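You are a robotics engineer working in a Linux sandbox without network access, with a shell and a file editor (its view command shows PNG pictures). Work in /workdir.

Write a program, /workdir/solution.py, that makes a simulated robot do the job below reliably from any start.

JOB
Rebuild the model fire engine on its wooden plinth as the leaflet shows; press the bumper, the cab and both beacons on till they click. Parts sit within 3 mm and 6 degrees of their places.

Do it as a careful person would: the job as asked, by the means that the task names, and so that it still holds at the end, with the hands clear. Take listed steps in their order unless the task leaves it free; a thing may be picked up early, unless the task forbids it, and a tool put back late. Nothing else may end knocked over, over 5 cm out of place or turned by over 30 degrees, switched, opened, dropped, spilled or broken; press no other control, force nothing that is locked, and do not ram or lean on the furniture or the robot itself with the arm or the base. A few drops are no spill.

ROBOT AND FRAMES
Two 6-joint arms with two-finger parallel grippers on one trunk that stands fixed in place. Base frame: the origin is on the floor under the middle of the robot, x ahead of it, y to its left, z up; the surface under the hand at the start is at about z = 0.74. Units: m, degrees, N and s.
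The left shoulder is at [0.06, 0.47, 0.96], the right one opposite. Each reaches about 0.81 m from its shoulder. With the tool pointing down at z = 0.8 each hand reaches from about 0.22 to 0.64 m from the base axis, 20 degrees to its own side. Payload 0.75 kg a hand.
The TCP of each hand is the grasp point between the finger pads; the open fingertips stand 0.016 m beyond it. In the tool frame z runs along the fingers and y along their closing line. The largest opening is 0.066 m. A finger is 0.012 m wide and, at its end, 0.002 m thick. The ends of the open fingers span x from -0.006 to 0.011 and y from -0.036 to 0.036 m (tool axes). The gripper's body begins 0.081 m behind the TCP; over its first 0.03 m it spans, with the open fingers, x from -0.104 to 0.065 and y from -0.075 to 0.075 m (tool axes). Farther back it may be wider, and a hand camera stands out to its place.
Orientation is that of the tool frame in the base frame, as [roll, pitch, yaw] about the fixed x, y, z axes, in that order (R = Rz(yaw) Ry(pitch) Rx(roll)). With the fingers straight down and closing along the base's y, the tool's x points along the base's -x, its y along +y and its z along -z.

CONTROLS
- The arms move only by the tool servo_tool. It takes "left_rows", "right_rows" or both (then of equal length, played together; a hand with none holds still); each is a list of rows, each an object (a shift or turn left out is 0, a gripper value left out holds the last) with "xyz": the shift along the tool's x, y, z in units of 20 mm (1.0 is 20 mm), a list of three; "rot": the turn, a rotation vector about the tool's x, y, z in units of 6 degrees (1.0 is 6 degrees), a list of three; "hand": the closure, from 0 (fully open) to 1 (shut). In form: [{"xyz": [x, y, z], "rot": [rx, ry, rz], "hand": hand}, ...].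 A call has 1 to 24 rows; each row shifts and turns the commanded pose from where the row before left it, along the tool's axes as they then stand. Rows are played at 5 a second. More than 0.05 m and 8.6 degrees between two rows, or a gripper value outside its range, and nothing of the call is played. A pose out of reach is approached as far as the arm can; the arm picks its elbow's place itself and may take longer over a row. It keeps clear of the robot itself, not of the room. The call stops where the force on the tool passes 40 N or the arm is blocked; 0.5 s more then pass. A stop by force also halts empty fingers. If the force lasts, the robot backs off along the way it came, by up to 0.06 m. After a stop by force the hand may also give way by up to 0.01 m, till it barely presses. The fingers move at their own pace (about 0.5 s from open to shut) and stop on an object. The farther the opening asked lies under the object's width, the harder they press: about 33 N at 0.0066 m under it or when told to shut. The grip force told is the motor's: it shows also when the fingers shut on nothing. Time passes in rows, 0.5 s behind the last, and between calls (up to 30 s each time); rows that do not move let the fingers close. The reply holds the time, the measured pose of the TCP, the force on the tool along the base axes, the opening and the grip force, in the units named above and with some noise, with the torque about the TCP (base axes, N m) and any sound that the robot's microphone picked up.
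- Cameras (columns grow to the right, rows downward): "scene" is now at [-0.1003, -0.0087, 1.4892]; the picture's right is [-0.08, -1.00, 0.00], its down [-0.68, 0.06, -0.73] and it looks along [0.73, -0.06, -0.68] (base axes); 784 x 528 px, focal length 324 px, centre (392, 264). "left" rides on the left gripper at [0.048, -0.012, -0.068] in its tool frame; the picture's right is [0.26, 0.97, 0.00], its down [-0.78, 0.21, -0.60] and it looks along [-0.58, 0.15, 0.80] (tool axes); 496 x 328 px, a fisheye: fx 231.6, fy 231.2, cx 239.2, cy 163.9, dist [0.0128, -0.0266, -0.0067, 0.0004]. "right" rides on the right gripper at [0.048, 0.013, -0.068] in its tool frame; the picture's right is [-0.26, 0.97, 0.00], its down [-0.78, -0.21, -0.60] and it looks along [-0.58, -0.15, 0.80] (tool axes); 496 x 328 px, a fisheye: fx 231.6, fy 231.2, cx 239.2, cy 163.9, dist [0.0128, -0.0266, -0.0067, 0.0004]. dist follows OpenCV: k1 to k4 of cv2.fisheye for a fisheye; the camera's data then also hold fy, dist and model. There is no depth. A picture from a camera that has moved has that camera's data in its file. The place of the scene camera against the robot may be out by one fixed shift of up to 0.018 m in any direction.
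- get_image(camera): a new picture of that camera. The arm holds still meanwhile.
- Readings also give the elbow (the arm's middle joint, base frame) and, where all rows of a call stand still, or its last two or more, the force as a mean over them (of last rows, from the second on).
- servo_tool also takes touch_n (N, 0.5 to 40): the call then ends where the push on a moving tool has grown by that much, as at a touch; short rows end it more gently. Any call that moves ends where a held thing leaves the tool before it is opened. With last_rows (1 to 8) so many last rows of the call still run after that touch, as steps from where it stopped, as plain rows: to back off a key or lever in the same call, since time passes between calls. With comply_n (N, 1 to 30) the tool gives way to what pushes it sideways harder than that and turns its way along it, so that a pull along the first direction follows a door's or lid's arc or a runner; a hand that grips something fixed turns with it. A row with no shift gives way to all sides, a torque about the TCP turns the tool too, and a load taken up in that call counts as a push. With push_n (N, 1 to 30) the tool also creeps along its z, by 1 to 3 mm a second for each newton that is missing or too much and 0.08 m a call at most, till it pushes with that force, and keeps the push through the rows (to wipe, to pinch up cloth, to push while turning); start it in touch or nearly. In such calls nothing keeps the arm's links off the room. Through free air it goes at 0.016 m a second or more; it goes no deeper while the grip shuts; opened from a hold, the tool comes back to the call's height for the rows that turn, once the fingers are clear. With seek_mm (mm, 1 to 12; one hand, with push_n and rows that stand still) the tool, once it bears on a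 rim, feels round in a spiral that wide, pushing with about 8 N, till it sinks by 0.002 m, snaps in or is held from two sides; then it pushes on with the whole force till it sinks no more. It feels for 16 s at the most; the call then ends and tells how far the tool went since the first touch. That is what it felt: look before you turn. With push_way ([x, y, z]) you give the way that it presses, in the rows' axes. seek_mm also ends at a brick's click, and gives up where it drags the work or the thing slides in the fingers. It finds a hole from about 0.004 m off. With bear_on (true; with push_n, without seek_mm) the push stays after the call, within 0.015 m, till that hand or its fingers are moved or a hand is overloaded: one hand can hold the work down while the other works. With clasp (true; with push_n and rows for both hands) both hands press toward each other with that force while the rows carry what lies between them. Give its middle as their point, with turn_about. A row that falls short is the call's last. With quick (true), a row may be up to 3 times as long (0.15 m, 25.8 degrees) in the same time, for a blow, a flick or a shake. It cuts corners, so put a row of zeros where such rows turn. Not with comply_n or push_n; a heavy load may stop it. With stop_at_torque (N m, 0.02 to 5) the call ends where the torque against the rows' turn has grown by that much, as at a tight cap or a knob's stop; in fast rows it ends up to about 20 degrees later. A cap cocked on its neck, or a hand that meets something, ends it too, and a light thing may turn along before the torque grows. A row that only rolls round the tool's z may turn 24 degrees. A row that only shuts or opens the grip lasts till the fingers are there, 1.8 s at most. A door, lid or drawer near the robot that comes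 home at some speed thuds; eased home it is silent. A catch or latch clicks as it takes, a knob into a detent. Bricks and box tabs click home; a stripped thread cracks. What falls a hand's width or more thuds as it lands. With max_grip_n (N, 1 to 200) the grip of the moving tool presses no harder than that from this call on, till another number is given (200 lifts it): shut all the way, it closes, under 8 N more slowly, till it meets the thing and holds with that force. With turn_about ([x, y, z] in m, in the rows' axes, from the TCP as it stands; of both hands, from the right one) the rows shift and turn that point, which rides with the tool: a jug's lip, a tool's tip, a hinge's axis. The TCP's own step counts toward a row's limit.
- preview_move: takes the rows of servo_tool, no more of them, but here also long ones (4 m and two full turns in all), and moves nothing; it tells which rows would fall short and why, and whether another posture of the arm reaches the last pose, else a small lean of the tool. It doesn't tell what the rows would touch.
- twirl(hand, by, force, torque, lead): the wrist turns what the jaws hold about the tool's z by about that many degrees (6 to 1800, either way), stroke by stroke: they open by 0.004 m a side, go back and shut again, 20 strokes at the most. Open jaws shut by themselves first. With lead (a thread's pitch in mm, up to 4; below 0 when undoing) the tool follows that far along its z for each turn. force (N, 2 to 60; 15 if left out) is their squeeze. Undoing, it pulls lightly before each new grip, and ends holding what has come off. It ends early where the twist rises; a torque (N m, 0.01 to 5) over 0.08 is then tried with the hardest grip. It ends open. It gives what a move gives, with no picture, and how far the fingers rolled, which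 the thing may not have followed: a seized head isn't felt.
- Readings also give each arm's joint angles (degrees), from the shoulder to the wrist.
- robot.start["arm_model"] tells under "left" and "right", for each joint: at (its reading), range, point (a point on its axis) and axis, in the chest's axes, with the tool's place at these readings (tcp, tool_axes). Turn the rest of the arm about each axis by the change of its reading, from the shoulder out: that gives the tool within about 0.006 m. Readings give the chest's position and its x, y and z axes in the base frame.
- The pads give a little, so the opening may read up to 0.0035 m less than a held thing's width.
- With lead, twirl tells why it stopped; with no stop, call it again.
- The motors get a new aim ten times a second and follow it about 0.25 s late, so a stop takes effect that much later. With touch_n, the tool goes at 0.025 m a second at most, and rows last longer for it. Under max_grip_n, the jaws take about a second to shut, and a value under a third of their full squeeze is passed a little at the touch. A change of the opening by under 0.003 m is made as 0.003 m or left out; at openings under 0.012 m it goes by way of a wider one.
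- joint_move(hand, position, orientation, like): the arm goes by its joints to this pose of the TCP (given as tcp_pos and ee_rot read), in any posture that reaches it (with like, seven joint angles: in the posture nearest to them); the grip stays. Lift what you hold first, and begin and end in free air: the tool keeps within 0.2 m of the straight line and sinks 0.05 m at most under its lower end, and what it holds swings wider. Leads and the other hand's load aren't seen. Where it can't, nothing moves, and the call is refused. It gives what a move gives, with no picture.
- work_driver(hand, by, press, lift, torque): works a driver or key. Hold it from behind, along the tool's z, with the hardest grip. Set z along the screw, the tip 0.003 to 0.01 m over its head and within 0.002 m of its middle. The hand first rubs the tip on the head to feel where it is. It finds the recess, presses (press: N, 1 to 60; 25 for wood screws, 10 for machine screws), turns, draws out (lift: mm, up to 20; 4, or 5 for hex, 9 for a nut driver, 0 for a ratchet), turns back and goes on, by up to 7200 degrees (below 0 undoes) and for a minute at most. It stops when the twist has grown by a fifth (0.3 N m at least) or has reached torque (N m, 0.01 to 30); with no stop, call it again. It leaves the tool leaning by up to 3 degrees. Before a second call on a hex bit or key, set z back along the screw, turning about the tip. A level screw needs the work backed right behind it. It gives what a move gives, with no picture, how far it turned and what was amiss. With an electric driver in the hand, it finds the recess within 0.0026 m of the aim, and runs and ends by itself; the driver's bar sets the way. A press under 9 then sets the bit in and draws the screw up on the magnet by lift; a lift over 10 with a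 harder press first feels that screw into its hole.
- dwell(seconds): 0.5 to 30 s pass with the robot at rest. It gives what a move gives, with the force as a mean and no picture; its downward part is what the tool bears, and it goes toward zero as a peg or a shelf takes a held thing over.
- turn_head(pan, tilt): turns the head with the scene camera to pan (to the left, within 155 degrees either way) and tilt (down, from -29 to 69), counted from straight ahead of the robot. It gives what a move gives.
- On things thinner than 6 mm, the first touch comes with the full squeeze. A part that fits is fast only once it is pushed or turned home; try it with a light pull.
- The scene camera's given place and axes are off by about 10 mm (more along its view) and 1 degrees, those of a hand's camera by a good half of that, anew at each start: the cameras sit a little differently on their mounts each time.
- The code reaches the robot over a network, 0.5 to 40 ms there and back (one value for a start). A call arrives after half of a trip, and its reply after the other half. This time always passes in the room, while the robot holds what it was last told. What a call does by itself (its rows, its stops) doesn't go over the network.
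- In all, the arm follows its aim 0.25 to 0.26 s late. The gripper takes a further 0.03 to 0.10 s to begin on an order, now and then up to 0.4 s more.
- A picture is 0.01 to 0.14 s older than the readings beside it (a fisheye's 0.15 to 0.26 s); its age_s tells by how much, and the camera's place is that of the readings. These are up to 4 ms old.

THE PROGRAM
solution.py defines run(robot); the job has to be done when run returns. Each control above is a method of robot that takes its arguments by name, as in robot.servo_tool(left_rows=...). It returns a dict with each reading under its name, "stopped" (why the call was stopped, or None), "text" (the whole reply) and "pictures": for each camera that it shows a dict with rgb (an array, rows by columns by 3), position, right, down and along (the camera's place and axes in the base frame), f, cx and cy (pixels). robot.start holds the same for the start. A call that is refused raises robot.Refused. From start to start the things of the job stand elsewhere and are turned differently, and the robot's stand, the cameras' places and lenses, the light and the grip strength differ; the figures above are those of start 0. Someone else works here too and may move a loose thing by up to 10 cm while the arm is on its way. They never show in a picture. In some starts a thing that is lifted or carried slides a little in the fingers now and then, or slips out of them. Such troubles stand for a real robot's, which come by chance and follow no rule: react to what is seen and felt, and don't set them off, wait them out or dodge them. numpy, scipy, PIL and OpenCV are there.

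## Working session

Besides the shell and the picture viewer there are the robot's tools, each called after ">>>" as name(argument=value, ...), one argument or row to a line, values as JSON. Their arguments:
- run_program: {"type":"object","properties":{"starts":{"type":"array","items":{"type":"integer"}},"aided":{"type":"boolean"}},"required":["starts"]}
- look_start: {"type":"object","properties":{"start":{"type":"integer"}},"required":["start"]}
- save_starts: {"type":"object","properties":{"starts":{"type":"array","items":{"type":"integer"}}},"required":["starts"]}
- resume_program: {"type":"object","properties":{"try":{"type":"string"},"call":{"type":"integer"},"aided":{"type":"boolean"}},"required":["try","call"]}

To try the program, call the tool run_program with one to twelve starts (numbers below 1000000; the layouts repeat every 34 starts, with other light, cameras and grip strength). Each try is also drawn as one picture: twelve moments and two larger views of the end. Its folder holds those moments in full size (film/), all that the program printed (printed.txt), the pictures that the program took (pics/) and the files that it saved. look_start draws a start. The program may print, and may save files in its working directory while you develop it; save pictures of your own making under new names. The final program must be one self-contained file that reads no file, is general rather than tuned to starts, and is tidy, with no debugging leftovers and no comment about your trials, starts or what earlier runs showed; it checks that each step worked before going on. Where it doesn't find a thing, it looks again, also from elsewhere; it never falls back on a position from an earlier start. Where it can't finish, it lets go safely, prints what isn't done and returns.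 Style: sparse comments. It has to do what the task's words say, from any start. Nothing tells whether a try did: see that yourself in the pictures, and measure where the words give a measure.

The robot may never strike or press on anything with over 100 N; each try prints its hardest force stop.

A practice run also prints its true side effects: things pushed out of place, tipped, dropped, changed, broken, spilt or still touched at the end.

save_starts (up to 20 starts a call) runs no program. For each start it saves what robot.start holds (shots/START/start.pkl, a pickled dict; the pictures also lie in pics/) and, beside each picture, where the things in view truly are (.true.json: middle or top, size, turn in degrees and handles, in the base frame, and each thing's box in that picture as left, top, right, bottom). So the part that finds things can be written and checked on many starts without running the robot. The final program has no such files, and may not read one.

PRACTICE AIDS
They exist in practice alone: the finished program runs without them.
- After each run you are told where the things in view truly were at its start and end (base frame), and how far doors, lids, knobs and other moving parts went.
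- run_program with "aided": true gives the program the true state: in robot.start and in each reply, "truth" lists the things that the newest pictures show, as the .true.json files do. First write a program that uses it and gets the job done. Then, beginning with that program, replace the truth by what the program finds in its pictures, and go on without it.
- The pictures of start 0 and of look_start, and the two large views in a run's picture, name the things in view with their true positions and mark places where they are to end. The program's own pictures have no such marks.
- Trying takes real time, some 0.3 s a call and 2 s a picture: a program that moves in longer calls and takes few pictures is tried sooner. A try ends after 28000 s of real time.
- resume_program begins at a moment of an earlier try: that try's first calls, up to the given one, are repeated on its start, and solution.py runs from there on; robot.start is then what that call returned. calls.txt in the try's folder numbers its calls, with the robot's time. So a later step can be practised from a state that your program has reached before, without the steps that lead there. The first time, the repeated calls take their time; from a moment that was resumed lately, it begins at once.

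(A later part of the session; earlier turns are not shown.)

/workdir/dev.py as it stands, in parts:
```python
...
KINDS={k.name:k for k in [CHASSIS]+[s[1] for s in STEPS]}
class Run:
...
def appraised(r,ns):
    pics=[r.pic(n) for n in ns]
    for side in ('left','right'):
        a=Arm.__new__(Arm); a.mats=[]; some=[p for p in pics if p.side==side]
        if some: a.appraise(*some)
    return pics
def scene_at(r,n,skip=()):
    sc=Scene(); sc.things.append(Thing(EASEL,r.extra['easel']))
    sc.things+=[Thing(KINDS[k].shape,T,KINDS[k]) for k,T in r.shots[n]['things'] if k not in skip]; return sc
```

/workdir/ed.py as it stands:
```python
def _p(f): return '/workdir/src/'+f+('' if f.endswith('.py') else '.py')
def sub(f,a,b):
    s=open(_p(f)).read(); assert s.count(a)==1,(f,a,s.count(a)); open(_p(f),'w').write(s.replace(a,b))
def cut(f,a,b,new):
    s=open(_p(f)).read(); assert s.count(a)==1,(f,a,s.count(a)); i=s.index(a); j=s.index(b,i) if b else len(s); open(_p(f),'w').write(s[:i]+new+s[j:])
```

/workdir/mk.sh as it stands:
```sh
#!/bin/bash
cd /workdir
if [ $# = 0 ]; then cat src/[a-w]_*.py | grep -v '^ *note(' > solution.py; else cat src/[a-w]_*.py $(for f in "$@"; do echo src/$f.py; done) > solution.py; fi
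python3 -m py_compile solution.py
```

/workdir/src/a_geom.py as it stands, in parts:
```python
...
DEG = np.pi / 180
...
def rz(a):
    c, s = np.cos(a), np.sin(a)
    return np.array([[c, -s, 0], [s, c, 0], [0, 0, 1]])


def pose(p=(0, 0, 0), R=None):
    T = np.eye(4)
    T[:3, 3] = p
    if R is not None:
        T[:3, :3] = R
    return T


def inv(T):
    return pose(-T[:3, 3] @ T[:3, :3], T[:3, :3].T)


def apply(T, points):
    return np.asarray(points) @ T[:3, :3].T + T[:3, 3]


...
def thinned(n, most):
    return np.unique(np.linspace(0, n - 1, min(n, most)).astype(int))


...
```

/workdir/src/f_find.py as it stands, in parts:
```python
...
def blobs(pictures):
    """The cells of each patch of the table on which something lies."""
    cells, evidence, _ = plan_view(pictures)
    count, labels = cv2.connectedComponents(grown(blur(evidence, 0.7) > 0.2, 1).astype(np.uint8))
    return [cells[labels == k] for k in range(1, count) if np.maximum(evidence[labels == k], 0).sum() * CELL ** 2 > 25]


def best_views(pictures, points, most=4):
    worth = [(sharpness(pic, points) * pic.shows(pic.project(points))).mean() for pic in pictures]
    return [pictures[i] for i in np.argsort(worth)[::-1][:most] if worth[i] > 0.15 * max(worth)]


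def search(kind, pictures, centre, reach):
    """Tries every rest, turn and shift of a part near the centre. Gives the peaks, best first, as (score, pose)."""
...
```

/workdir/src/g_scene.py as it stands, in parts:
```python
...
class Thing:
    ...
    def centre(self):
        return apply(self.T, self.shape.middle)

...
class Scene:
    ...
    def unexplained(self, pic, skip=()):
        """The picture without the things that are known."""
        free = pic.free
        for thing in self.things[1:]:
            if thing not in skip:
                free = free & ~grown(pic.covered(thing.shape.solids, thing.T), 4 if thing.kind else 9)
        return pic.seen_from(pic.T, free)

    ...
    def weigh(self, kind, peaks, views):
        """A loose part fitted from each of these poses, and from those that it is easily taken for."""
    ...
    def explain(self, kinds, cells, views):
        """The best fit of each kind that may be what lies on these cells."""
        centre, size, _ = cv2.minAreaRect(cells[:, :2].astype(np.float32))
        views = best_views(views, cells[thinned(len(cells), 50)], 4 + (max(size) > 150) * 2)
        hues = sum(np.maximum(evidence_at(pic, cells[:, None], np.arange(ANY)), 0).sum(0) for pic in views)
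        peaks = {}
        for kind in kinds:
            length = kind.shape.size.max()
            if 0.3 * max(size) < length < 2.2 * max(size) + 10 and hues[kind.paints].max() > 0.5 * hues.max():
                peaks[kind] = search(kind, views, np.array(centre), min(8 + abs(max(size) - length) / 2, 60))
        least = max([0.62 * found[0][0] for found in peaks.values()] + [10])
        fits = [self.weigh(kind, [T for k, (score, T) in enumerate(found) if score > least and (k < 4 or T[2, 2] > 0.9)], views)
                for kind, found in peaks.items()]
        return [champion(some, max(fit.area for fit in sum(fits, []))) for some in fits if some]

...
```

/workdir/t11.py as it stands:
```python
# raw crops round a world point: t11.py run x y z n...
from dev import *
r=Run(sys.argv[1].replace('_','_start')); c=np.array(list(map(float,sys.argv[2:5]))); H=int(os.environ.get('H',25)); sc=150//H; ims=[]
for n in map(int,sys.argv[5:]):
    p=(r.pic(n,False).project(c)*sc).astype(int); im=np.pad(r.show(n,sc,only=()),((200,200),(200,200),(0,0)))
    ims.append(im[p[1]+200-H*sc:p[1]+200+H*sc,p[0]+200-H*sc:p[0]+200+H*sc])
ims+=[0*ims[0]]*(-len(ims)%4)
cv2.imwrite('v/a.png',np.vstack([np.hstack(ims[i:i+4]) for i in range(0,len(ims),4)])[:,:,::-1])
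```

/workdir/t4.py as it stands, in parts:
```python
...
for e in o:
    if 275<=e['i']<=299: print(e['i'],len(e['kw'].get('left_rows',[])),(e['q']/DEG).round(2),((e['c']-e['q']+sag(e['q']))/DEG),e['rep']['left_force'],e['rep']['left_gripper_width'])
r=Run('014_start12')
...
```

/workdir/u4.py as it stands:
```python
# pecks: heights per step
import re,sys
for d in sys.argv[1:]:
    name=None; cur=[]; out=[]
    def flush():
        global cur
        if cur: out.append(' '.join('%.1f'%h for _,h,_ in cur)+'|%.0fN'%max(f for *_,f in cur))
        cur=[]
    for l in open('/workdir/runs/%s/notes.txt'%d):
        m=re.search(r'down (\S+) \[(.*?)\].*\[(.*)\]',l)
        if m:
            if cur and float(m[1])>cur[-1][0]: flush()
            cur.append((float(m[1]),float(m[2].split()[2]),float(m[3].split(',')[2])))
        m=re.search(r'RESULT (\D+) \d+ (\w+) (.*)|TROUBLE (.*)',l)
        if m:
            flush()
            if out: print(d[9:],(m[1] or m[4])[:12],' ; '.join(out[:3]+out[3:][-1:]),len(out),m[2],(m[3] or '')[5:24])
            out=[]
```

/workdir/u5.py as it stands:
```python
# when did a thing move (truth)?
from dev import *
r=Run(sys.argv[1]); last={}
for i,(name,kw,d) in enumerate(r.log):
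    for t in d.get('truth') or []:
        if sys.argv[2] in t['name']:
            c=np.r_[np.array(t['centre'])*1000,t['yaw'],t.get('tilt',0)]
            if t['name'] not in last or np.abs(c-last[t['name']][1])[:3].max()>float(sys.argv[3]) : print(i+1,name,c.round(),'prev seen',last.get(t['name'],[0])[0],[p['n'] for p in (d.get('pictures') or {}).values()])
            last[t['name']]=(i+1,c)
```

```bash
cd /workdir && python3 - <<'E'
from ed import *
sub('g_scene','''        fits = [self.weigh(kind, [T for k, (score, T) in enumerate(found) if score > least and (k < 4 or T[2, 2] > 0.9)], views)
                for kind, found in peaks.items()]''','''        fits = [self.weigh(kind, [T for score, T in found[:16] if score > least], views) for kind, found in peaks.items()]''')
E
cat > q4.py <<'E'
from dev import *
k=KINDS['bumper']
r=Run('019_start72'); ns=[n for n in range(2,67) if n in r.shots]; pics=appraised(r,ns); sc=scene_at(r,66,('bumper',)); c=np.array([145,-86,11.])
views=[sc.unexplained(p) for p in pics if p.n>=63]
cells=min(blobs(views),key=lambda x:np.linalg.norm(x.mean(0)[:2]-c[:2])); centre,size,_=cv2.minAreaRect(cells[:,:2].astype(np.float32))
vs=best_views(views,cells[thinned(len(cells),50)],4)
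pk=search(k,vs,np.array(centre),15); t0=time.time(); fs=sc.weigh(k,[T for s,T in pk],vs)
print(np.round(centre),np.round(size),[v.n for v in vs],len(pk),'%.1fs'%(time.time()-t0))
for i in np.argsort([-(f.score/f.area+f.share+.6*f.red) for f in fs])[:8]:
    f=fs[i]; print('   #%d %.0f'%(i,pk[i][0]),f.centre.round(1),'up',f.T[2,:3].round(1),'y',f.T[:3,1].round(1),'col %.2f share %.2f red %.2f area %.0f'%(f.score/f.area,f.share,f.red,f.area))
E
python3 q4.py; H=75 python3 t11.py 019_72 145 -86 11 63 64 65 66; grep -n "def aspect" -A22 src/a_geom.py; cat src/b_prim.py | head -12
```

```text
[145. -85.] [26. 87.] [65, 64, 63, 66] 13 0.8s
   #0 2437 [140.3 -85.7   8.7] up [-0.  0.  1.] y [0. 1. 0.] col 0.73 share 0.41 red 0.00 area 3903
   #12 76 [132.5 -82.4   8.7] up [-0. -0. -1.] y [ 1.  0. -0.] col 0.78 share 0.35 red 0.00 area 102
   #9 89 [143.8 -86.2   8.7] up [-0. -0. -1.] y [-0.  1. -0.] col 0.63 share 0.45 red 0.00 area 161
   #10 88 [137.7 -92.8   8.7] up [ 0. -0. -1.] y [ 0.5  0.8 -0. ] col 0.84 share 0.23 red 0.00 area 110
   #6 137 [143.1 -86.5   8.7] up [-0.  0. -1.] y [ 0. -1.  0.] col 0.58 share 0.42 red 0.00 area 173
   #1 2227 [143.3 -84.9   8.7] up [-0. -0.  1.] y [ 0. -1. -0.] col 0.54 share 0.35 red 0.00 area 4636
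   #2 1028 [142.2 -80.2  11.3] up [-1. -0.  0.] y [ 0.  1. -0.] col 0.53 share 0.34 red 0.00 area 2300
   #3 990 [144.9 -84.2  11.3] up [ 1. -0.  0.] y [-0. -1. -0.] col 0.58 share 0.27 red 0.00 area 2065
186:    def aspect(self, eye, count):
187-        """Even samples of the surface that shows from about there: points, paints, the area of each."""
188-        key = (*np.rint(4 * unit(eye - self.middle)), count)
189-        if key not in self.aspects:
190-            toward = unit(np.array(key[:3]))
191-            long = np.eye(3)[np.argmax(self.size * np.sqrt(1.001 - toward ** 2))]
192-            axes = unit(np.array([np.cross(toward, long), np.cross(np.cross(toward, long), toward)]))
193-            eye = self.middle + toward * 8 * self.radius
194-            half = 1.1 * np.abs((self.corners - self.middle) @ axes.T).max(0)
195-            n = np.arange(int(1.5 * count))
196-            spots = np.c_[n * 0.618034 % 1, (n + 0.5) / len(n)] * 2 - 1
197-            rays = unit(self.middle + spots * half @ axes - eye)
198-            depth, paint, _ = self.cast(eye, rays)
199-            hit = paint >= 0
200-            self.aspects[key] = eye + rays[hit] * depth[hit, None], paint[hit], 4 * half.prod() / len(n)
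201-        return self.aspects[key]
202-
203-    def outline(self, eye, most):
204-        """The edge samples that show from the eye, and whether each lies on a contour."""
205-        e = self.edges
206-        sight = unit(eye - e[:, :3])
207-        a, b = (sight * e[:, 6:9]).sum(1), (sight * e[:, 9:12]).sum(1)
208-        contour = a * b < 0


# The kit. Every part has its origin under its middle, with -x toward the engine's front.

RED, AMBER, YELLOW, BRASS, CHROME, GREY, WHITE, CREAM, BLACK, SEAT, WOOD, GLASS, MAT, TOP = range(14)
MIRROR = -2  # upright chrome, which looks like the ground before it


def block(paint, x, y, z, *top):
    """A box; a single number stands for a span to both sides."""
    x, y, z = ((-v, v) if np.isscalar(v) else v for v in (x, y, z))
    return (paint, np.array(list(itertools.product(x, y, z)), float), *top)
```

View /workdir/v/a.png

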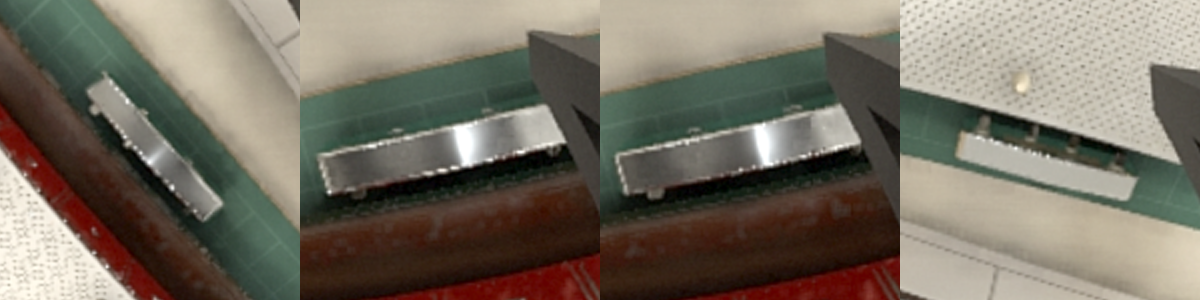

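```bash
cd /workdir && ./mk.sh x_log && timeout 500 python3 fake2.py 18 | tail -3 | cut -c1-300
```

```text
No click was heard from the beacon.
No click was heard from the beacon.
built 16 calls 1263 pictures 168 troubles []
```

>>> run_program(
  starts=[106,73,75,77,79,81],
  aided=true,
)

```text
start 106: the program ran to its end; ended at 2652 s after 2032 calls; force stops 0; side effects: none; picture: runs/020_start106/film.png
truly, at the start (base frame, m): fire engine chassis middle [0.509, -0.1, 0.784], turned -91.0 degrees; headlight panel middle [0.482, 0.272, 0.757], turned 104.0 degrees; brass bell middle [0.572, 0.238, 0.756], turned -98.0 degrees; siren middle [0.624, 0.221, 0.746], turned 74.0 degrees; cab interior middle [0.431, 0.193, 0.765], turned -49.0 degrees; engine cover middle [0.407, 0.067, 0.761], turned 101.0 degrees; tool locker middle [0.728, -0.368, 0.747], turned -86.0 degrees; yellow ladder middle [0.644, -0.331, 0.747], turned 26.0 degrees; boom cradle middle [0.314, -0.303, 0.767], turned 128.0 degrees; boom turret middle [0.336, -0.228, 0.764], turned -178.0 degrees; main boom middle [0.397, -0.387, 0.758], turned -2.0 degrees; basket boom middle [0.325, -0.072, 0.754], turned -90.0 degrees; rescue basket middle [0.488, -0.462, 0.76], turned 91.0 degrees; front bumper middle [0.591, -0.11, 0.756], turned 178.0 degrees; fire engine cab middle [0.372, 0.34, 0.778], turned 138.0 degrees; amber beacon middle [0.378, 0.209, 0.755], turned 122.0 degrees
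truly, at the end (base frame, m): fire engine chassis middle [0.509, -0.1, 0.784], turned -91.0 degrees; headlight panel middle [0.511, 0.057, 0.8], turned -90.0 degrees; brass bell middle [0.541, 0.063, 0.799], turned -46.0 degrees; siren middle [0.482, 0.063, 0.8], turned -91.0 degrees; cab interior middle [0.511, 0.022, 0.801], turned -91.0 degrees; engine cover middle [0.51, -0.043, 0.809], turned -90.0 degrees; tool locker middle [0.481, -0.139, 0.819], turned 89.0 degrees; yellow ladder middle [0.536, -0.14, 0.819], turned 89.0 degrees; boom cradle middle [0.509, -0.074, 0.831], turned 89.0 degrees; boom turret middle [0.508, -0.23, 0.828], turned 179.0 degrees; main boom middle [0.509, -0.145, 0.848], turned -91.0 degrees; basket boom middle [0.509, -0.162, 0.858], turned -90.0 degrees; rescue basket middle [0.508, -0.262, 0.868], turned -91.0 degrees; front bumper middle [0.511, 0.064, 0.788], turned -91.0 degrees; fire engine cab middle [0.511, 0.012, 0.814], turned -91.0 degrees; amber beacon middle [0.495, 0.022, 0.845], turned -101.0 degrees
built 16 calls 2032 pictures 261 troubles [' siren the siren is nowhere to be seen', ' bell the bell has fallen off', " locker the locker doesn't find its pins"]

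start 73: the program ran to its end; ended at 3335 s after 2389 calls; force stops 0; side effects: none; picture: runs/020_start73/film.png
truly, at the start (base frame, m): fire engine chassis middle [0.52, -0.043, 0.784], turned 92.0 degrees; headlight panel middle [0.511, 0.192, 0.757], turned -2.0 degrees; brass bell middle [0.584, 0.301, 0.756], turned -54.0 degrees; siren middle [0.545, 0.283, 0.758], turned 94.0 degrees; cab interior middle [0.441, 0.206, 0.765], turned 111.0 degrees; engine cover middle [0.325, 0.22, 0.761], turned -55.0 degrees; tool locker middle [0.536, -0.435, 0.755], turned 65.0 degrees; yellow ladder middle [0.526, -0.297, 0.755], turned -43.0 degrees; boom cradle middle [0.361, 0.088, 0.767], turned 92.0 degrees; boom turret middle [0.424, -0.468, 0.764], turned -18.0 degrees; main boom middle [0.403, -0.118, 0.758], turned 106.0 degrees; basket boom middle [0.303, -0.21, 0.754], turned 94.0 degrees; rescue basket middle [0.311, -0.415, 0.76], turned -11.0 degrees; front bumper middle [0.715, 0.232, 0.748], turned 161.0 degrees; fire engine cab middle [0.412, 0.294, 0.778], turned -97.0 degrees; amber beacon middle [0.411, 0.119, 0.755], turned -84.0 degrees
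truly, at the end (base frame, m): fire engine chassis middle [0.52, -0.043, 0.784], turned 92.0 degrees; headlight panel middle [0.525, -0.2, 0.8], turned 92.0 degrees; cab interior middle [0.524, -0.164, 0.801], turned 92.0 degrees; engine cover middle [0.522, -0.1, 0.809], turned -88.0 degrees; tool locker middle [0.547, -0.002, 0.819], turned 92.0 degrees; yellow ladder middle [0.491, -0.004, 0.819], turned -88.0 degrees; boom cradle middle [0.521, -0.069, 0.831], turned 92.0 degrees; boom turret middle [0.517, 0.087, 0.828], turned 92.0 degrees; main boom middle [0.519, 0.002, 0.848], turned 91.0 degrees; basket boom middle [0.338, 0.131, 0.754], turned -70.0 degrees; rescue basket middle [0.336, 0.018, 0.76], turned 30.0 degrees; front bumper middle [0.525, -0.207, 0.788], turned 92.0 degrees; fire engine cab middle [0.523, -0.155, 0.814], turned 91.0 degrees
Stopped: the basket won't go on. Not done: basket.
built 15 calls 2389 pictures 339 troubles [' bumper the grip on the bumper missed', ' bell the bell slipped out', ' cab the cab slipped out', ' basket the basket has fallen off', ' basket the basket has fallen off', ' basket the basket is nowhere to be seen', ' basket the basket is nowhere to be seen']

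start 75: the program ran to its end; ended at 2098 s after 1909 calls; force stops 0; side effects: none; picture: runs/020_start75/film.png
truly, at the start (base frame, m): fire engine chassis middle [0.494, -0.066, 0.784], turned -89.0 degrees; headlight panel middle [0.701, 0.21, 0.749], turned -117.0 degrees; brass bell middle [0.529, 0.229, 0.756], turned -110.0 degrees; siren middle [0.741, 0.301, 0.75], turned -139.0 degrees; cab interior middle [0.366, 0.195, 0.765], turned -30.0 degrees; engine cover middle [0.281, 0.099, 0.761], turned -24.0 degrees; tool locker middle [0.603, -0.412, 0.754], turned -115.0 degrees; yellow ladder middle [0.516, -0.343, 0.755], turned 79.0 degrees; boom cradle middle [0.426, -0.403, 0.767], turned 124.0 degrees; boom turret middle [0.325, -0.369, 0.764], turned 36.0 degrees; main boom middle [0.382, -0.028, 0.758], turned 89.0 degrees; basket boom middle [0.315, -0.085, 0.754], turned -88.0 degrees; rescue basket middle [0.537, -0.468, 0.76], turned -14.0 degrees; front bumper middle [0.542, 0.316, 0.756], turned -110.0 degrees; fire engine cab middle [0.313, 0.279, 0.778], turned -97.0 degrees; amber beacon middle [0.375, 0.278, 0.755], turned 86.0 degrees
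truly, at the end (base frame, m): fire engine chassis middle [0.495, -0.066, 0.784], turned -89.0 degrees; headlight panel middle [0.492, 0.092, 0.8], turned -89.0 degrees; siren middle [0.462, 0.096, 0.8], turned -91.0 degrees; cab interior middle [0.493, 0.055, 0.801], turned -89.0 degrees; engine cover middle [0.494, -0.009, 0.809], turned -89.0 degrees; tool locker middle [0.468, -0.106, 0.819], turned -89.0 degrees; boom cradle middle [0.495, -0.04, 0.831], turned 91.0 degrees; boom turret middle [0.498, -0.196, 0.828], turned 1.0 degrees; main boom middle [0.496, -0.111, 0.848], turned -89.0 degrees; basket boom middle [0.379, -0.192, 0.754], turned -69.0 degrees; rescue basket middle [0.549, -0.361, 0.76], turned -61.0 degrees; front bumper middle [0.492, 0.098, 0.788], turned -89.0 degrees; fire engine cab middle [0.493, 0.046, 0.814], turned -89.0 degrees; amber beacon middle [0.509, 0.056, 0.845], turned 2.0 degrees; amber beacon middle [0.477, 0.056, 0.845], turned 161.0 degrees
Stopped: the basket won't go on. Not done: basket.
built 15 calls 1909 pictures 224 troubles [' siren the siren lies otherwise than thought', ' basket the basket has fallen off', ' basket the basket has fallen off', ' basket the basket has fallen off', ' basket the basket has fallen off', ' basket the basket has fallen off', ' basket the basket has fallen off', ' basket the basket has fallen off']

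start 77: the program ran to its end; ended at 575 s after 383 calls; force stops 0; side effects: none; picture: runs/020_start77/film.png
truly, at the start (base frame, m): fire engine chassis middle [0.561, -0.047, 0.784], turned -90.0 degrees; headlight panel middle [0.539, 0.178, 0.757], turned -87.0 degrees; siren middle [0.671, 0.209, 0.75], turned -100.0 degrees; cab interior middle [0.365, 0.265, 0.765], turned -55.0 degrees; engine cover middle [0.35, 0.18, 0.761], turned 40.0 degrees; tool locker middle [0.636, -0.394, 0.755], turned 14.0 degrees; yellow ladder middle [0.671, -0.318, 0.752], turned -42.0 degrees; boom cradle middle [0.476, -0.311, 0.767], turned 105.0 degrees; boom turret middle [0.499, -0.476, 0.764], turned -43.0 degrees; main boom middle [0.451, -0.052, 0.758], turned -88.0 degrees; basket boom middle [0.369, -0.111, 0.754], turned -105.0 degrees; rescue basket middle [0.395, -0.449, 0.76], turned 135.0 degrees; front bumper middle [0.611, 0.25, 0.756], turned -169.0 degrees; fire engine cab middle [0.473, 0.386, 0.778], turned -145.0 degrees; amber beacon middle [0.631, 0.35, 0.755], turned -80.0 degrees; green work board middle [0.489, -0.047, 0.744], turned -90.0 degrees
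truly, at the end (base frame, m): fire engine chassis middle [0.561, -0.047, 0.784], turned -90.0 degrees; headlight panel middle [0.561, 0.111, 0.8], turned -89.0 degrees; brass bell middle [0.637, 0.122, 0.754], turned -50.0 degrees; siren middle [0.531, 0.116, 0.8], turned -92.0 degrees; cab interior middle [0.365, 0.265, 0.765], turned -55.0 degrees; engine cover middle [0.35, 0.18, 0.761], turned 40.0 degrees; tool locker middle [0.636, -0.394, 0.755], turned 14.0 degrees; yellow ladder middle [0.671, -0.318, 0.752], turned -42.0 degrees; boom cradle middle [0.476, -0.311, 0.767], turned 105.0 degrees; boom turret middle [0.499, -0.476, 0.764], turned -43.0 degrees; main boom middle [0.451, -0.052, 0.758], turned -88.0 degrees; basket boom middle [0.369, -0.111, 0.754], turned -105.0 degrees; rescue basket middle [0.395, -0.449, 0.76], turned 135.0 degrees; front bumper middle [0.561, 0.117, 0.788], turned -90.0 degrees; fire engine cab middle [0.473, 0.386, 0.778], turned -145.0 degrees; amber beacon middle [0.631, 0.35, 0.755], turned -80.0 degrees
Stopped: the bell won't go on. Not done: bell, interior, cab, left beacon, right beacon, engine cover, cradle, ladder, locker, turret, main boom, basket boom, basket.
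built 3 calls 383 pictures 59 troubles [' bell the bell has fallen off', ' bell no hand gets at the bell', ' bell no hand gets at the bell', ' bell no hand gets at the bell', ' bell no hand gets at the bell', ' bell no hand gets at the bell', ' bell no hand gets at the bell', ' bell no hand gets at the bell', ' bell no hand gets at the bell']

start 79: the program ran to its end; ended at 1433 s after 1242 calls; force stops 0; side effects: none; picture: runs/020_start79/film.png
truly, at the start (base frame, m): fire engine chassis middle [0.507, -0.07, 0.784], turned -91.0 degrees; headlight panel middle [0.6, 0.033, 0.757], turned -179.0 degrees; brass bell middle [0.593, 0.132, 0.756], turned 89.0 degrees; siren middle [0.587, 0.194, 0.758], turned 152.0 degrees; cab interior middle [0.315, 0.172, 0.765], turned -73.0 degrees; engine cover middle [0.326, 0.062, 0.761], turned -106.0 degrees; tool locker middle [0.602, -0.422, 0.755], turned 171.0 degrees; yellow ladder middle [0.487, -0.365, 0.755], turned -88.0 degrees; boom cradle middle [0.292, -0.272, 0.767], turned -41.0 degrees; boom turret middle [0.495, -0.464, 0.764], turned -130.0 degrees; main boom middle [0.397, -0.074, 0.758], turned -88.0 degrees; basket boom middle [0.327, -0.083, 0.754], turned -90.0 degrees; rescue basket middle [0.339, -0.427, 0.76], turned 33.0 degrees; front bumper middle [0.559, 0.308, 0.756], turned 55.0 degrees; fire engine cab middle [0.412, 0.39, 0.776], turned -101.0 degrees; amber beacon middle [0.461, 0.2, 0.755], turned -5.0 degrees
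truly, at the end (base frame, m): fire engine chassis middle [0.507, -0.071, 0.784], turned -91.0 degrees; headlight panel middle [0.509, 0.087, 0.8], turned -91.0 degrees; siren middle [0.48, 0.092, 0.8], turned -90.0 degrees; cab interior middle [0.509, 0.051, 0.801], turned -91.0 degrees; engine cover middle [0.508, -0.014, 0.809], turned -91.0 degrees; tool locker middle [0.479, -0.11, 0.819], turned -91.0 degrees; boom cradle middle [0.508, -0.045, 0.831], turned -90.0 degrees; boom turret middle [0.506, -0.201, 0.828], turned -91.0 degrees; main boom middle [0.507, -0.116, 0.848], turned -90.0 degrees; basket boom middle [0.506, -0.133, 0.858], turned -90.0 degrees; rescue basket middle [0.506, -0.233, 0.868], turned 89.0 degrees; front bumper middle [0.51, 0.093, 0.788], turned -90.0 degrees; fire engine cab middle [0.509, 0.042, 0.814], turned -91.0 degrees; amber beacon middle [0.493, 0.052, 0.845], turned -21.0 degrees; amber beacon middle [0.525, 0.051, 0.845], turned 17.0 degrees
built 16 calls 1242 pictures 154 troubles [" basket boom the basket boom isn't where it was"]

start 81: the program ran to its end; ended at 1592 s after 1519 calls; force stops 0; side effects: none; picture: runs/020_start81/film.png
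truly, at the start (base frame, m): fire engine chassis middle [0.512, -0.039, 0.784], turned -91.0 degrees; headlight panel middle [0.498, 0.24, 0.757], turned -114.0 degrees; siren middle [0.544, 0.335, 0.758], turned -41.0 degrees; cab interior middle [0.362, 0.195, 0.765], turned -16.0 degrees; engine cover middle [0.454, 0.358, 0.761], turned 159.0 degrees; tool locker middle [0.533, -0.387, 0.755], turned -90.0 degrees; yellow ladder middle [0.492, -0.404, 0.755], turned 103.0 degrees; boom cradle middle [0.339, -0.007, 0.767], turned -97.0 degrees; boom turret middle [0.346, -0.133, 0.764], turned -167.0 degrees; main boom middle [0.426, -0.05, 0.758], turned 88.0 degrees; basket boom middle [0.316, -0.292, 0.754], turned -80.0 degrees; rescue basket middle [0.401, -0.345, 0.76], turned -177.0 degrees; fire engine cab middle [0.581, 0.393, 0.778], turned 3.0 degrees; amber beacon middle [0.294, 0.22, 0.755], turned 93.0 degrees; amber beacon middle [0.322, 0.286, 0.755], turned -169.0 degrees; green work board middle [0.44, -0.038, 0.744], turned -91.0 degrees
truly, at the end (base frame, m): fire engine chassis middle [0.512, -0.039, 0.784], turned -91.0 degrees; headlight panel middle [0.513, 0.119, 0.8], turned -91.0 degrees; brass bell middle [0.544, 0.124, 0.799], turned 127.0 degrees; siren middle [0.484, 0.124, 0.8], turned -90.0 degrees; cab interior middle [0.513, 0.083, 0.801], turned -91.0 degrees; engine cover middle [0.513, 0.018, 0.809], turned 89.0 degrees; tool locker middle [0.484, -0.078, 0.819], turned 89.0 degrees; yellow ladder middle [0.539, -0.079, 0.819], turned 89.0 degrees; boom cradle middle [0.512, -0.013, 0.831], turned -91.0 degrees; boom turret middle [0.511, -0.169, 0.828], turned 179.0 degrees; main boom middle [0.512, -0.084, 0.848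], turned -91.0 degrees; basket boom middle [0.512, -0.101, 0.858], turned -91.0 degrees; rescue basket middle [0.511, -0.201, 0.868], turned -91.0 degrees; front bumper middle [0.514, 0.125, 0.788], turned -91.0 degrees; fire engine cab middle [0.513, 0.074, 0.814], turned -90.0 degrees; amber beacon middle [0.529, 0.083, 0.845], turned 41.0 degrees
built 16 calls 1519 pictures 159 troubles []
```

```bash
cd /workdir; python3 u4.py 020_start106 020_start73 020_start75 020_start77 020_start79 020_start81 | grep -E 'basket|bell|;' | sed 's/  */ /g' | cut -c1-250
```

```text
106 siren 5.4 6.0 5.7 5.2 5.2 5.0|8N ; 7.3 5.2 5.2 4.8 4.8 4.8|10N ; 8.0 5.8 5.2 5.1 5.2 5.0|11N ; 6.8 5.3 1.6 2.7 0.7 -0.7|4N 4 True [-0.6 -1.1 1.1] y
106 bell 9.6 7.8 5.6 3.0 2.5 2.3 2.3|5N 1 False [ 49.2 7.6 -42.7
106 bell 9.3 4.0 4.0 3.4 3.0 -1.2|9N 1 True [-1.9 -0.1 1.1] y
106 cover 9.1 8.1 5.8 5.8 5.5 5.4 5.4|11N ; 9.0 8.3 5.2 0.3|5N 2 True [-0.4 0.6 0.2] y
106 locker the l 7.5 7.3 6.9 6.8 6.8 6.7|14N ; 7.0 7.1 6.9 6.9 7.0|7N ; 8.6 6.9 6.9 6.9 6.9 6.7|11N ; 8.8 7.1 7.3 7.2 7.1|12N 14 None 
106 basket boom 9.0 6.4 4.6 3.5 1.5 0.8 0.8 0.9|9N 1 True [0.2 1.3 1.2] yaw 
106 basket 7.4 4.5 3.9 2.8 1.7 0.7 0.6|8N 1 True [0.9 0.7 1.2] yaw 
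73 bell 9.2 5.9 4.6 2.0 1.4 0.4|6N 1 True [0.3 0.3 1. ] yaw 
73 beacon 8.6 6.1 5.7 5.6 5.6 5.3|12N ; 7.8 6.0 4.6 2.9 1.5 1.0 0.8|4N 2 True [ 4. -2.1 29.6] y
73 basket boom 8.7 4.5 5.5 2.7 0.9 0.7 -0.1|5N 1 True [0.8 1. 0.9] yaw 
73 basket 8.9 5.4 5.7 5.6 1.1 -0.9|6N 1 False [ -50.4 61.7 -10
73 basket 7.8 5.9 4.2 3.3 1.2 -0.9|4N 1 False [ -14.5 83.1 -10
75 bell 8.0 8.1 4.1 4.0 2.1 1.7 -1.6|9N 1 True [-0.4 0.4 0.9] y
75 interior 9.8 7.9 6.7 6.7 6.7 6.7|8N ; 8.8 6.1 6.3 4.8 3.1 0.5 -0.3|5N 2 True [-0.3 -0.1 0.6] y
75 cover 8.3 7.3 6.5 6.4 6.3 6.2|8N ; 8.9 5.6 3.9 4.1 2.1 1.9 1.9 1.6|4N 2 True [0.3 0.5 0.2] yaw 
75 cradle 7.3 8.8 7.1 7.2 7.3|6N ; 9.4 6.2 6.5 6.4 6.1 5.8|6N ; 9.2 9.2 4.4 3.1 0.3|2N 3 True [-0.3 0.3 0.4] y
75 basket boom 7.9 3.0 4.9 4.9 1.3 1.3 1.2 1.2|7N 1 True [1.6 1. 1. ] yaw 
75 basket 9.8 5.9 5.8 4.5 2.4 1.3 -1.4|6N 1 False [ -58.8 -115.2 -10
75 basket 6.0 5.1 4.7 2.1 2.3 2.1 0.7|4N 1 False [ 11.7 -83.6 -10
75 basket 8.5 5.8 5.0 3.6 -0.6|4N 1 False [ -6.7 -101. -10
75 basket 6.5 5.6 3.9 4.1 3.1 -1.0|5N 1 False [ 8.1 -116.6 -10
75 basket 8.2 4.7 4.4 4.2 3.9 -2.0|5N 1 False [ 8.8 -88.4 -10
75 basket 6.9 5.1 3.6 3.7 1.1 -1.1|3N 1 False [ 18.5 -64.6 -10
75 basket 8.2 6.5 3.4 3.1 1.6 -0.5|4N 1 False [ 49.3 -133.1 -10
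77 bell 7.1 6.6 5.5 3.3 3.1 3.1 3.1|7N 1 False [ 44.9 5.3 -51.3
79 bell 8.2 6.1 5.5 0.8 0.6 0.3|9N 1 True [ 0.1 -1. 0.9] y
79 cradle 9.9 7.6 7.4 7.5 7.4|8N ; 7.7 5.9 5.6 5.4 5.1 0.2|9N 2 True [ 0.4 -0.3 0.2] y
79 basket boom 9.1 6.1 5.1 5.3 2.1 0.6 0.6 0.7|7N 1 True [-0.5 -0.3 1. ] y
79 basket 8.5 7.2 6.4 3.3 1.4 1.4 1.3|5N 1 True [0.5 0.2 1. ] yaw 
81 bell 8.0 7.2 6.8 7.0 6.9|8N ; 6.4 6.4 4.6 1.3 1.3 1.4 1.2|7N 2 True [-1. 0.2 0.9] y
81 beacon 9.2 7.1 7.0 6.8 6.7|12N ; 8.9 7.3 6.9 6.9 6.8|13N ; 8.5 8.4 5.2 5.2 2.7 2.5 2.2|12N 3 True [-0.3 -0.6 1.7] y
81 cover 6.7 5.6 5.8 5.7 5.5 5.5|7N ; 9.7 9.1 5.8 5.9 5.7 5.5|6N ; 9.6 6.2 6.3 5.7 5.7 5.8|8N ; 7.0 6.0 4.9 5.2 4.6 4.4 4.1|11N 8 True [0.3 0.8 0.1] yaw 
81 basket boom 8.4 6.2 1.9 1.3 1.8 3.2 1.1 1.1|6N 1 True [-0.6 1.1 1. ] y
81 basket 7.6 6.6 6.1 3.2 2.5 0.6 0.5|11N 1 True [0.7 0.5 0.9] yaw 
```

```bash
cd /workdir && for r in 73 75; do echo == $r; python3 u5.py 020_start$r 'basket boom' 1.5 | tail -6;  python3 u5.py 020_start$r 'rescue basket' 1.5 | tail -n +2 | head -14; n=$(grep -n 'PLAN basket [lr]' runs/020_start$r/notes.txt | grep True | head -1 | cut -d: -f1); sed -n "$n,+32p" runs/020_start$r/notes.txt | grep -vE 'follow|locate|likeness' | cut -c1-170; done
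```

```text
== 73
2088 servo_tool [341. 128. 761. -73. 170.] prev seen 2087 []
2089 servo_tool [340. 128. 764. -73. 165.] prev seen 2088 []
2090 servo_tool [338. 126. 767. -72. 159.] prev seen 2089 []
2091 servo_tool [337. 126. 771. -71. 152.] prev seen 2090 []
2092 servo_tool [336. 126. 773. -70. 149.] prev seen 2091 []
2097 servo_tool [338. 131. 754. -70. 180.] prev seen 2096 []
1700 servo_tool [ 309. -415.  785.  -11.    0.] prev seen 1699 []
1701 servo_tool [338. -48. 775.  80.   1.] prev seen 1700 []
1704 servo_tool [339. -46. 770.  80.   1.] prev seen 1703 []
1705 servo_tool [338. -45. 765.  79.   1.] prev seen 1704 []
1706 servo_tool [337. -46. 761.  79.   1.] prev seen 1705 []
1749 servo_tool [335. -44. 782.  80.   1.] prev seen 1748 []
1750 servo_tool [516. 122. 898.  91.   1.] prev seen 1749 []
1753 servo_tool [515. 120. 877.  91.   1.] prev seen 1752 []
1754 servo_tool [516. 118. 877.  92.   1.] prev seen 1753 []
1757 servo_tool [514. 120. 872.  92.   1.] prev seen 1756 []
1758 servo_tool [516. 120. 874.  91.   1.] prev seen 1757 []
1760 servo_tool [517. 121. 872.  92.   1.] prev seen 1759 []
1763 servo_tool [517. 120. 867.  92.   1.] prev seen 1762 []
1764 servo_tool [516. 120. 865.  92.   1.] prev seen 1763 []
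[1717] PLAN basket left cost 1.4 width 36.0 opening 52.0 [-100.93   18.05   13.  ] -> [ 76.75 186.36 106.37] True [-0.04 -0.25 -0.97]
[1744]    settle False 10 [-0.66 -0.4   3.54] -> [ 0.58 -0.9   0.4 ] [-0.1   0.28  0.12] trim [-0.21 -0.05 -0.2   0.12  0.64 -0.23]
[1746]    gripped 35.0 22.7
[1748]    held 220 -0.40 0.43 -0.12 0.06 0.06 -0.46 0.62
[1749]    astray -0.30 0.38 -0.72 0.13 0.18 -0.08 [-0.35  0.41 -0.73]
[1752]    in hand 221 -0.11 0.00 -0.03 0.10 0.13 -0.06 width 35.0 TRUTH [ 0.9 -0.1 -1.2] yaw 180 tilt 1/0
[1752]    watch chassis 0.04 0.05 0.00 0.00 -0.00 0.02 0.57
[1752]    watch carrier -0.17 0.15 0.00 -0.00 -0.00 0.11 0.56
[1756]    in hand 222 0.02 0.03 -0.01 0.08 -0.02 0.05 width 35.0 TRUTH [ 1.1 -0.8 -0.7] yaw -180 tilt 1/0
[1756]    watch chassis -0.00 0.02 -0.00 0.00 -0.00 0.02 0.64
[1756]    watch carrier 0.00 0.22 0.00 -0.00 -0.00 0.02 0.68
[1759]    down 7.3 [0.7  0.45 8.89] [ 0.17 -0.29 -0.21] [-10.8, 6.7, 0.2]
[1760]    down 5.8 [0.68 1.29 5.37] [-0.24 -0.02  0.19] [-1.0, 0.6, 2.9]
[1761]    down 4.3 [0.56 1.34 5.66] [-0.13 -0.01 -0.01] [-9.8, 6.4, 2.0]
[1762]    down 2.8 [0.69 1.14 5.56] [-0.12 -0.11 -0.18] [-9.3, 5.9, 2.4]
[1763]    down 1.3 [1.2  0.82 1.14] [ 0.07 -0.1   0.01] [0.5, 0.7, 5.6]
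[1764]    down -0.2 [ 0.59  0.74 -0.89] [ 0.36 -0.09 -0.09] [-4.5, 3.1, 2.8]
[1779]    SITS basket 223 -0.01 -0.02 0.93 0.10 -0.03 0.03 [(-0.33)] there -0.64
[1779]    RESULT basket 223 False TRUTH [ -50.4   61.7 -102.1] yaw 167 tilt 90/0
[1779] TROUBLE basket the basket has fallen off
[1780] CKPT basket
[1780] find 0 0 of 1 []
[1783]    looked at [ 74. 268.   5.]
[1783] find 1 1 of 1 [('basket', ([ 28., 248.,  18.]), (0.91), (0.11))]
[1786] find 2 1 of 1 [('basket', ([ 25., 249.,  18.]), (1.02), (0.15))]
[1789] find 3 0 of 1 []
[1793]    looked at [ 10. 236.   5.]
[1793] find 4 1 of 1 []
== 75
1376 servo_tool [ 497. -128.  858.  -89.    1.] prev seen 1375 []
1378 servo_tool [ 496. -133.  879.  -88.   16.] prev seen 1377 []
1379 servo_tool [ 496. -132.  875.  -89.   13.] prev seen 1378 []
1380 servo_tool [ 436. -152.  814.  -44.   41.] prev seen 1379 []
1384 servo_tool [ 433. -154.  812.  -46.   44.] prev seen 1383 []
1385 servo_tool [ 379. -192.  754.  -69.  180.] prev seen 1384 []
1349 servo_tool [ 533. -469.  784.  -14.    1.] prev seen 1348 []
1350 servo_tool [ 496. -239.  893.   86.    0.] prev seen 1349 []
1351 servo_tool [ 495. -227.  892.   91.    0.] prev seen 1350 []
1354 servo_tool [ 498. -227.  876.   91.    0.] prev seen 1353 []
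1356 servo_tool [ 498. -230.  876.   91.    0.] prev seen 1355 []
1357 servo_tool [ 498. -228.  878.   91.    0.] prev seen 1356 []
1362 servo_tool [ 498. -229.  875.   90.    1.] prev seen 1361 []
1364 servo_tool [ 500. -229.  874.   91.    0.] prev seen 1363 []
1367 servo_tool [ 498. -229.  875.   91.    1.] prev seen 1366 []
1368 servo_tool [ 498. -229.  873.   91.    0.] prev seen 1367 []
1369 servo_tool [ 497. -229.  875.   91.    1.] prev seen 1368 []
1372 servo_tool [ 501. -227.  876.   91.    1.] prev seen 1371 []
1373 servo_tool [ 499. -228.  872.   91.    1.] prev seen 1372 []
1376 servo_tool [ 499. -228.  868.   91.    0.] prev seen 1375 []
[1326] PLAN basket right cost 0.1 width 36.0 opening 52.0 [ 106.71 -404.     13.01] -> [  71.65 -162.31  106.28] True [ 0. -0. -1.]
[1346]    gripped 35.2 23.3
[1348]    held 154 -0.08 -0.21 -0.01 0.11 -0.03 0.03 0.64
[1349]    astray -0.23 -0.17 0.07 -0.04 -0.28 -0.03 [-0.16 -0.18  0.07]
[1353]    in hand 155 0.01 0.00 0.00 0.02 -0.02 -0.03 width 35.2 TRUTH [ 0.6  0.2 -0.9] yaw 0 tilt 0/0
[1353]    watch chassis 0.35 -0.14 0.00 0.00 0.00 0.09 0.75
[1353]    watch carrier 0.86 0.00 0.00 0.00 0.00 -0.27 0.72
[1359]    settle False 6 [-3.87  1.42 15.04] -> [-0.39  0.72  0.91] [-0.1  -0.01  0.23] trim [-0.09  0.02  0.   -0.14  0.51 -0.15]
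[1361]    in hand 156 -0.09 0.01 -0.22 0.01 -0.35 -0.06 width 35.2 TRUTH [ 0.2 -0.1 -0.8] yaw -0 tilt 0/0
[1361]    watch chassis 0.02 0.02 0.00 0.00 -0.01 0.02 0.73
[1361]    watch carrier 0.01 -0.02 0.00 0.00 -0.01 -0.02 0.70
[1371]    settle False 10 [-0.48  0.76  2.99] -> [0.04 0.3  1.53] [-0.02  0.01 -0.13] trim [ 0.01 -0.08 -0.12 -0.12  0.29 -0.09]
[1372]    down 7.3 [2.34 1.06 9.81] [ 0.27 -0.5  -0.12] [2.9, 2.5, 3.5]
[1373]    down 5.8 [0.82 0.05 5.9 ] [-0.03  0.11 -0.16] [-8.0, -4.7, 1.7]
[1374]    down 4.3 [1.9  0.81 5.75] [ 0.17 -0.2  -0.15] [16.3, 9.6, 0.1]
[1375]    down 2.8 [1.55 0.51 4.45] [ 0.16 -0.3  -0.17] [17.3, 10.3, 0.1]
[1376]    down 1.3 [0.94 0.18 2.41] [ 0.06 -0.1  -0.18] [2.2, 0.7, 3.0]
[1377]    down -0.2 [0.12 0.16 1.28] [-0.04  0.11 -0.29] [2.2, 1.6, 5.9]
[1378]    down -1.7 [-0.09 -0.66 -1.43] [-0.05 -0.02  0.18] [4.6, 3.8, 4.9]
[1390]    SITS basket 157 0.05 -0.02 0.65 0.09 0.16 0.00 [(-0.14)] there -0.69
[1390]    RESULT basket 157 False TRUTH [ -58.8 -115.2 -107.6] yaw -139 tilt 0/0
[1390] TROUBLE basket the basket has fallen off
[1391] CKPT basket
[1391] find 0 0 of 1 []
[1394]    looked at [  72. -242.    5.]
[1394] find 1 1 of 1 [('basket', ([  13., -279.,   13.]), (1.53), (0.51))]
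[1397] find 2 1 of 1 [('basket', ([  14., -279.,   13.]), (1.57), (0.59))]
[1401] find 3 1 of 1 []
```

```bash
cd /workdir && cat > u6.py <<'E'
# u6.py run name from to : truth of a thing per call, relative to the chassis (its frame)
from dev import *
r=Run(sys.argv[1].replace('_','_start')); name=sys.argv[2]; last=None; ch=None
for i,(f,kw,d) in enumerate(r.log[:int(sys.argv[4])],1):
    for t in d.get('truth') or []:
        if 'chassis' in t['name']: ch=pose([*np.array(t['centre'][:2])*1000,748],rz(t['yaw']*DEG))
    for t in d.get('truth') or []:
        if name in t['name'] and i>=int(sys.argv[3]):
            v=np.r_[apply(inv(ch),np.array(t['centre'])*1000),t['yaw'],t.get('tilt',0)].round(1)
            if last is None or np.abs(v-last).max()>.05: print(i,f[:5],v,'w %.1f %.1f'%(d['left_gripper_width']*1000,d['right_gripper_width']*1000) if 'left_gripper_width' in d else '')
            last=v
E
for r in 106 77; do echo == $r; n=$(grep -n 'PLAN bell [lr]' runs/020_start$r/notes.txt | grep True | head -1 | cut -d: -f1); sed -n "$n,+28p" runs/020_start$r/notes.txt | grep -vE 'follow|locate|likeness|watch' | sed '/TROUBLE/q' | cut -c1-170; done
```

```text
== 106
[736] PLAN bell left cost 5.4 width 11.0 opening 32.0 [135.94 298.69   8.35] -> [107.32 122.09  41.79] True [ 0.35  0.35 -0.87]
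[754]    gripped 12.6 25.8
[756]    held 138 0.13 0.08 0.07 0.00 -0.01 0.00 0.30
[757]    astray -0.79 0.03 0.69 0.42 0.15 0.11 [-0.81  0.08  0.68]
[760]    in hand 139 0.45 0.01 0.24 0.01 0.05 0.01 width 12.6 TRUTH [-0.1 -1.2  4. ] yaw -152 tilt 14/0
[765]    in hand 140 0.05 0.01 0.00 0.01 0.24 0.00 width 12.6 TRUTH [ 0.  -1.4  4.6] yaw -152 tilt 14/0
[775]    settle False 10 [-0.67 -0.46  1.11] -> [ 0.26 -0.49  0.79] [-0.2  -0.09 -0.09] trim [ 0.09 -0.11  0.33  0.21 -0.26 -0.48]
[776]    down 6.9 [ 0.45 -0.47  9.58] [-0.12 -0.07 -0.04] [-0.5, -0.6, 2.6]
[777]    down 5.4 [ 0.05 -0.24  7.78] [-0.35 -0.13  0.42] [-6.5, 6.9, 3.8]
[778]    down 3.9 [ 0.23 -0.2   5.58] [-0.19 -0.09  0.32] [-4.9, 5.3, 3.2]
[779]    down 2.4 [0.25 0.45 2.99] [-0.15 -0.19  0.34] [0.6, -1.4, 3.3]
[780]    down 0.9 [0.56 0.24 2.49] [-0.08 -0.17  0.09] [-10.8, 15.2, 3.6]
[781]    down -0.6 [0.77 0.03 2.29] [-0.08 -0.17  0.09] [-5.5, 6.9, 3.8]
[782]    down -2.1 [ 0.89 -0.03  2.3 ] [ 0.03 -0.25  0.04] [-10.5, 11.6, 5.1]
[795]    SITS bell 141 -0.01 -0.01 0.81 0.01 -0.00 0.00 [(-0.02)] there -0.83
[795]    RESULT bell 141 False TRUTH [ 49.2   7.6 -42.7] yaw -147 tilt 0/0
[795] TROUBLE bell the bell has fallen off
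== 77
[292] PLAN bell left cost 8.9 width 11.0 opening 19.0 [164.1  166.57   8.35] -> [102.5  163.62  41.94] True [ 0.3  -0.53 -0.79]
[303]    look left 52 True -0.08 0.78 -3.11 0.10 0.55 -0.09
[317]    settle False 10 [-0.34 -1.    2.52] -> [ 0.75 -1.34  1.7 ] [-0.29 -0.29 -0.11] trim [ 0.05  0.22 -0.37 -0.44  0.28  0.13]
[319]    gripped 11.9 25.5
[321]    held 53 0.23 -0.16 0.17 -0.02 -0.04 -0.01 0.55
[322]    astray -4.94 -0.15 2.51 0.02 -0.45 -0.09 [-4.89 -0.16  2.55]
[327]    in hand 54 0.02 0.01 -0.18 0.00 -0.68 0.00 width 11.9 TRUTH [-0.8 -0.5  3.3] yaw 129 tilt 4/1
[333]    in hand 55 0.07 0.01 -0.19 0.01 -0.01 0.00 width 11.9 TRUTH [-0.3 -0.4  3.8] yaw 128 tilt 4/0
[341]    settle True 8 [-0.83 -0.27  0.76] -> [-0.17  0.21  0.26] [ 0.   -0.11  0.36] trim [ 0.22 -0.21 -0.02  0.03 -0.    0.51]
[342]    down 6.9 [-0.74  1.19  7.13] [ 0.55  0.36 -0.28] [-6.5, 6.1, 3.0]
[343]    down 5.4 [ 0.12 -0.02  6.58] [-0.35 -0.02  0.31] [-10.7, 9.2, 3.5]
[344]    down 3.9 [ 0.52 -0.59  5.48] [-0.46  0.04  0.15] [-13.1, 12.7, 3.8]
[345]    down 2.4 [ 0.64 -0.82  3.31] [-0.01 -0.14 -0.42] [-2.3, 3.4, 3.4]
[346]    down 0.9 [ 0.74 -0.82  3.11] [-0.01 -0.14 -0.42] [-2.0, 1.1, 6.0]
[347]    down -0.6 [ 0.74 -0.82  3.11] [-0.01 -0.14 -0.42] [-3.1, 2.9, 7.1]
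[348]    down -2.1 [ 1.02 -0.97  3.12] [-0.4  -0.37  0.01] [-12.0, 12.0, 6.7]
[359]    SITS bell 56 0.00 -0.00 0.82 -0.00 0.01 0.00 [(0.03)] there -0.84
[359]    RESULT bell 56 False TRUTH [ 44.9   5.3 -51.3] yaw -65 tilt 100/0
[359] TROUBLE bell the bell has fallen off
```

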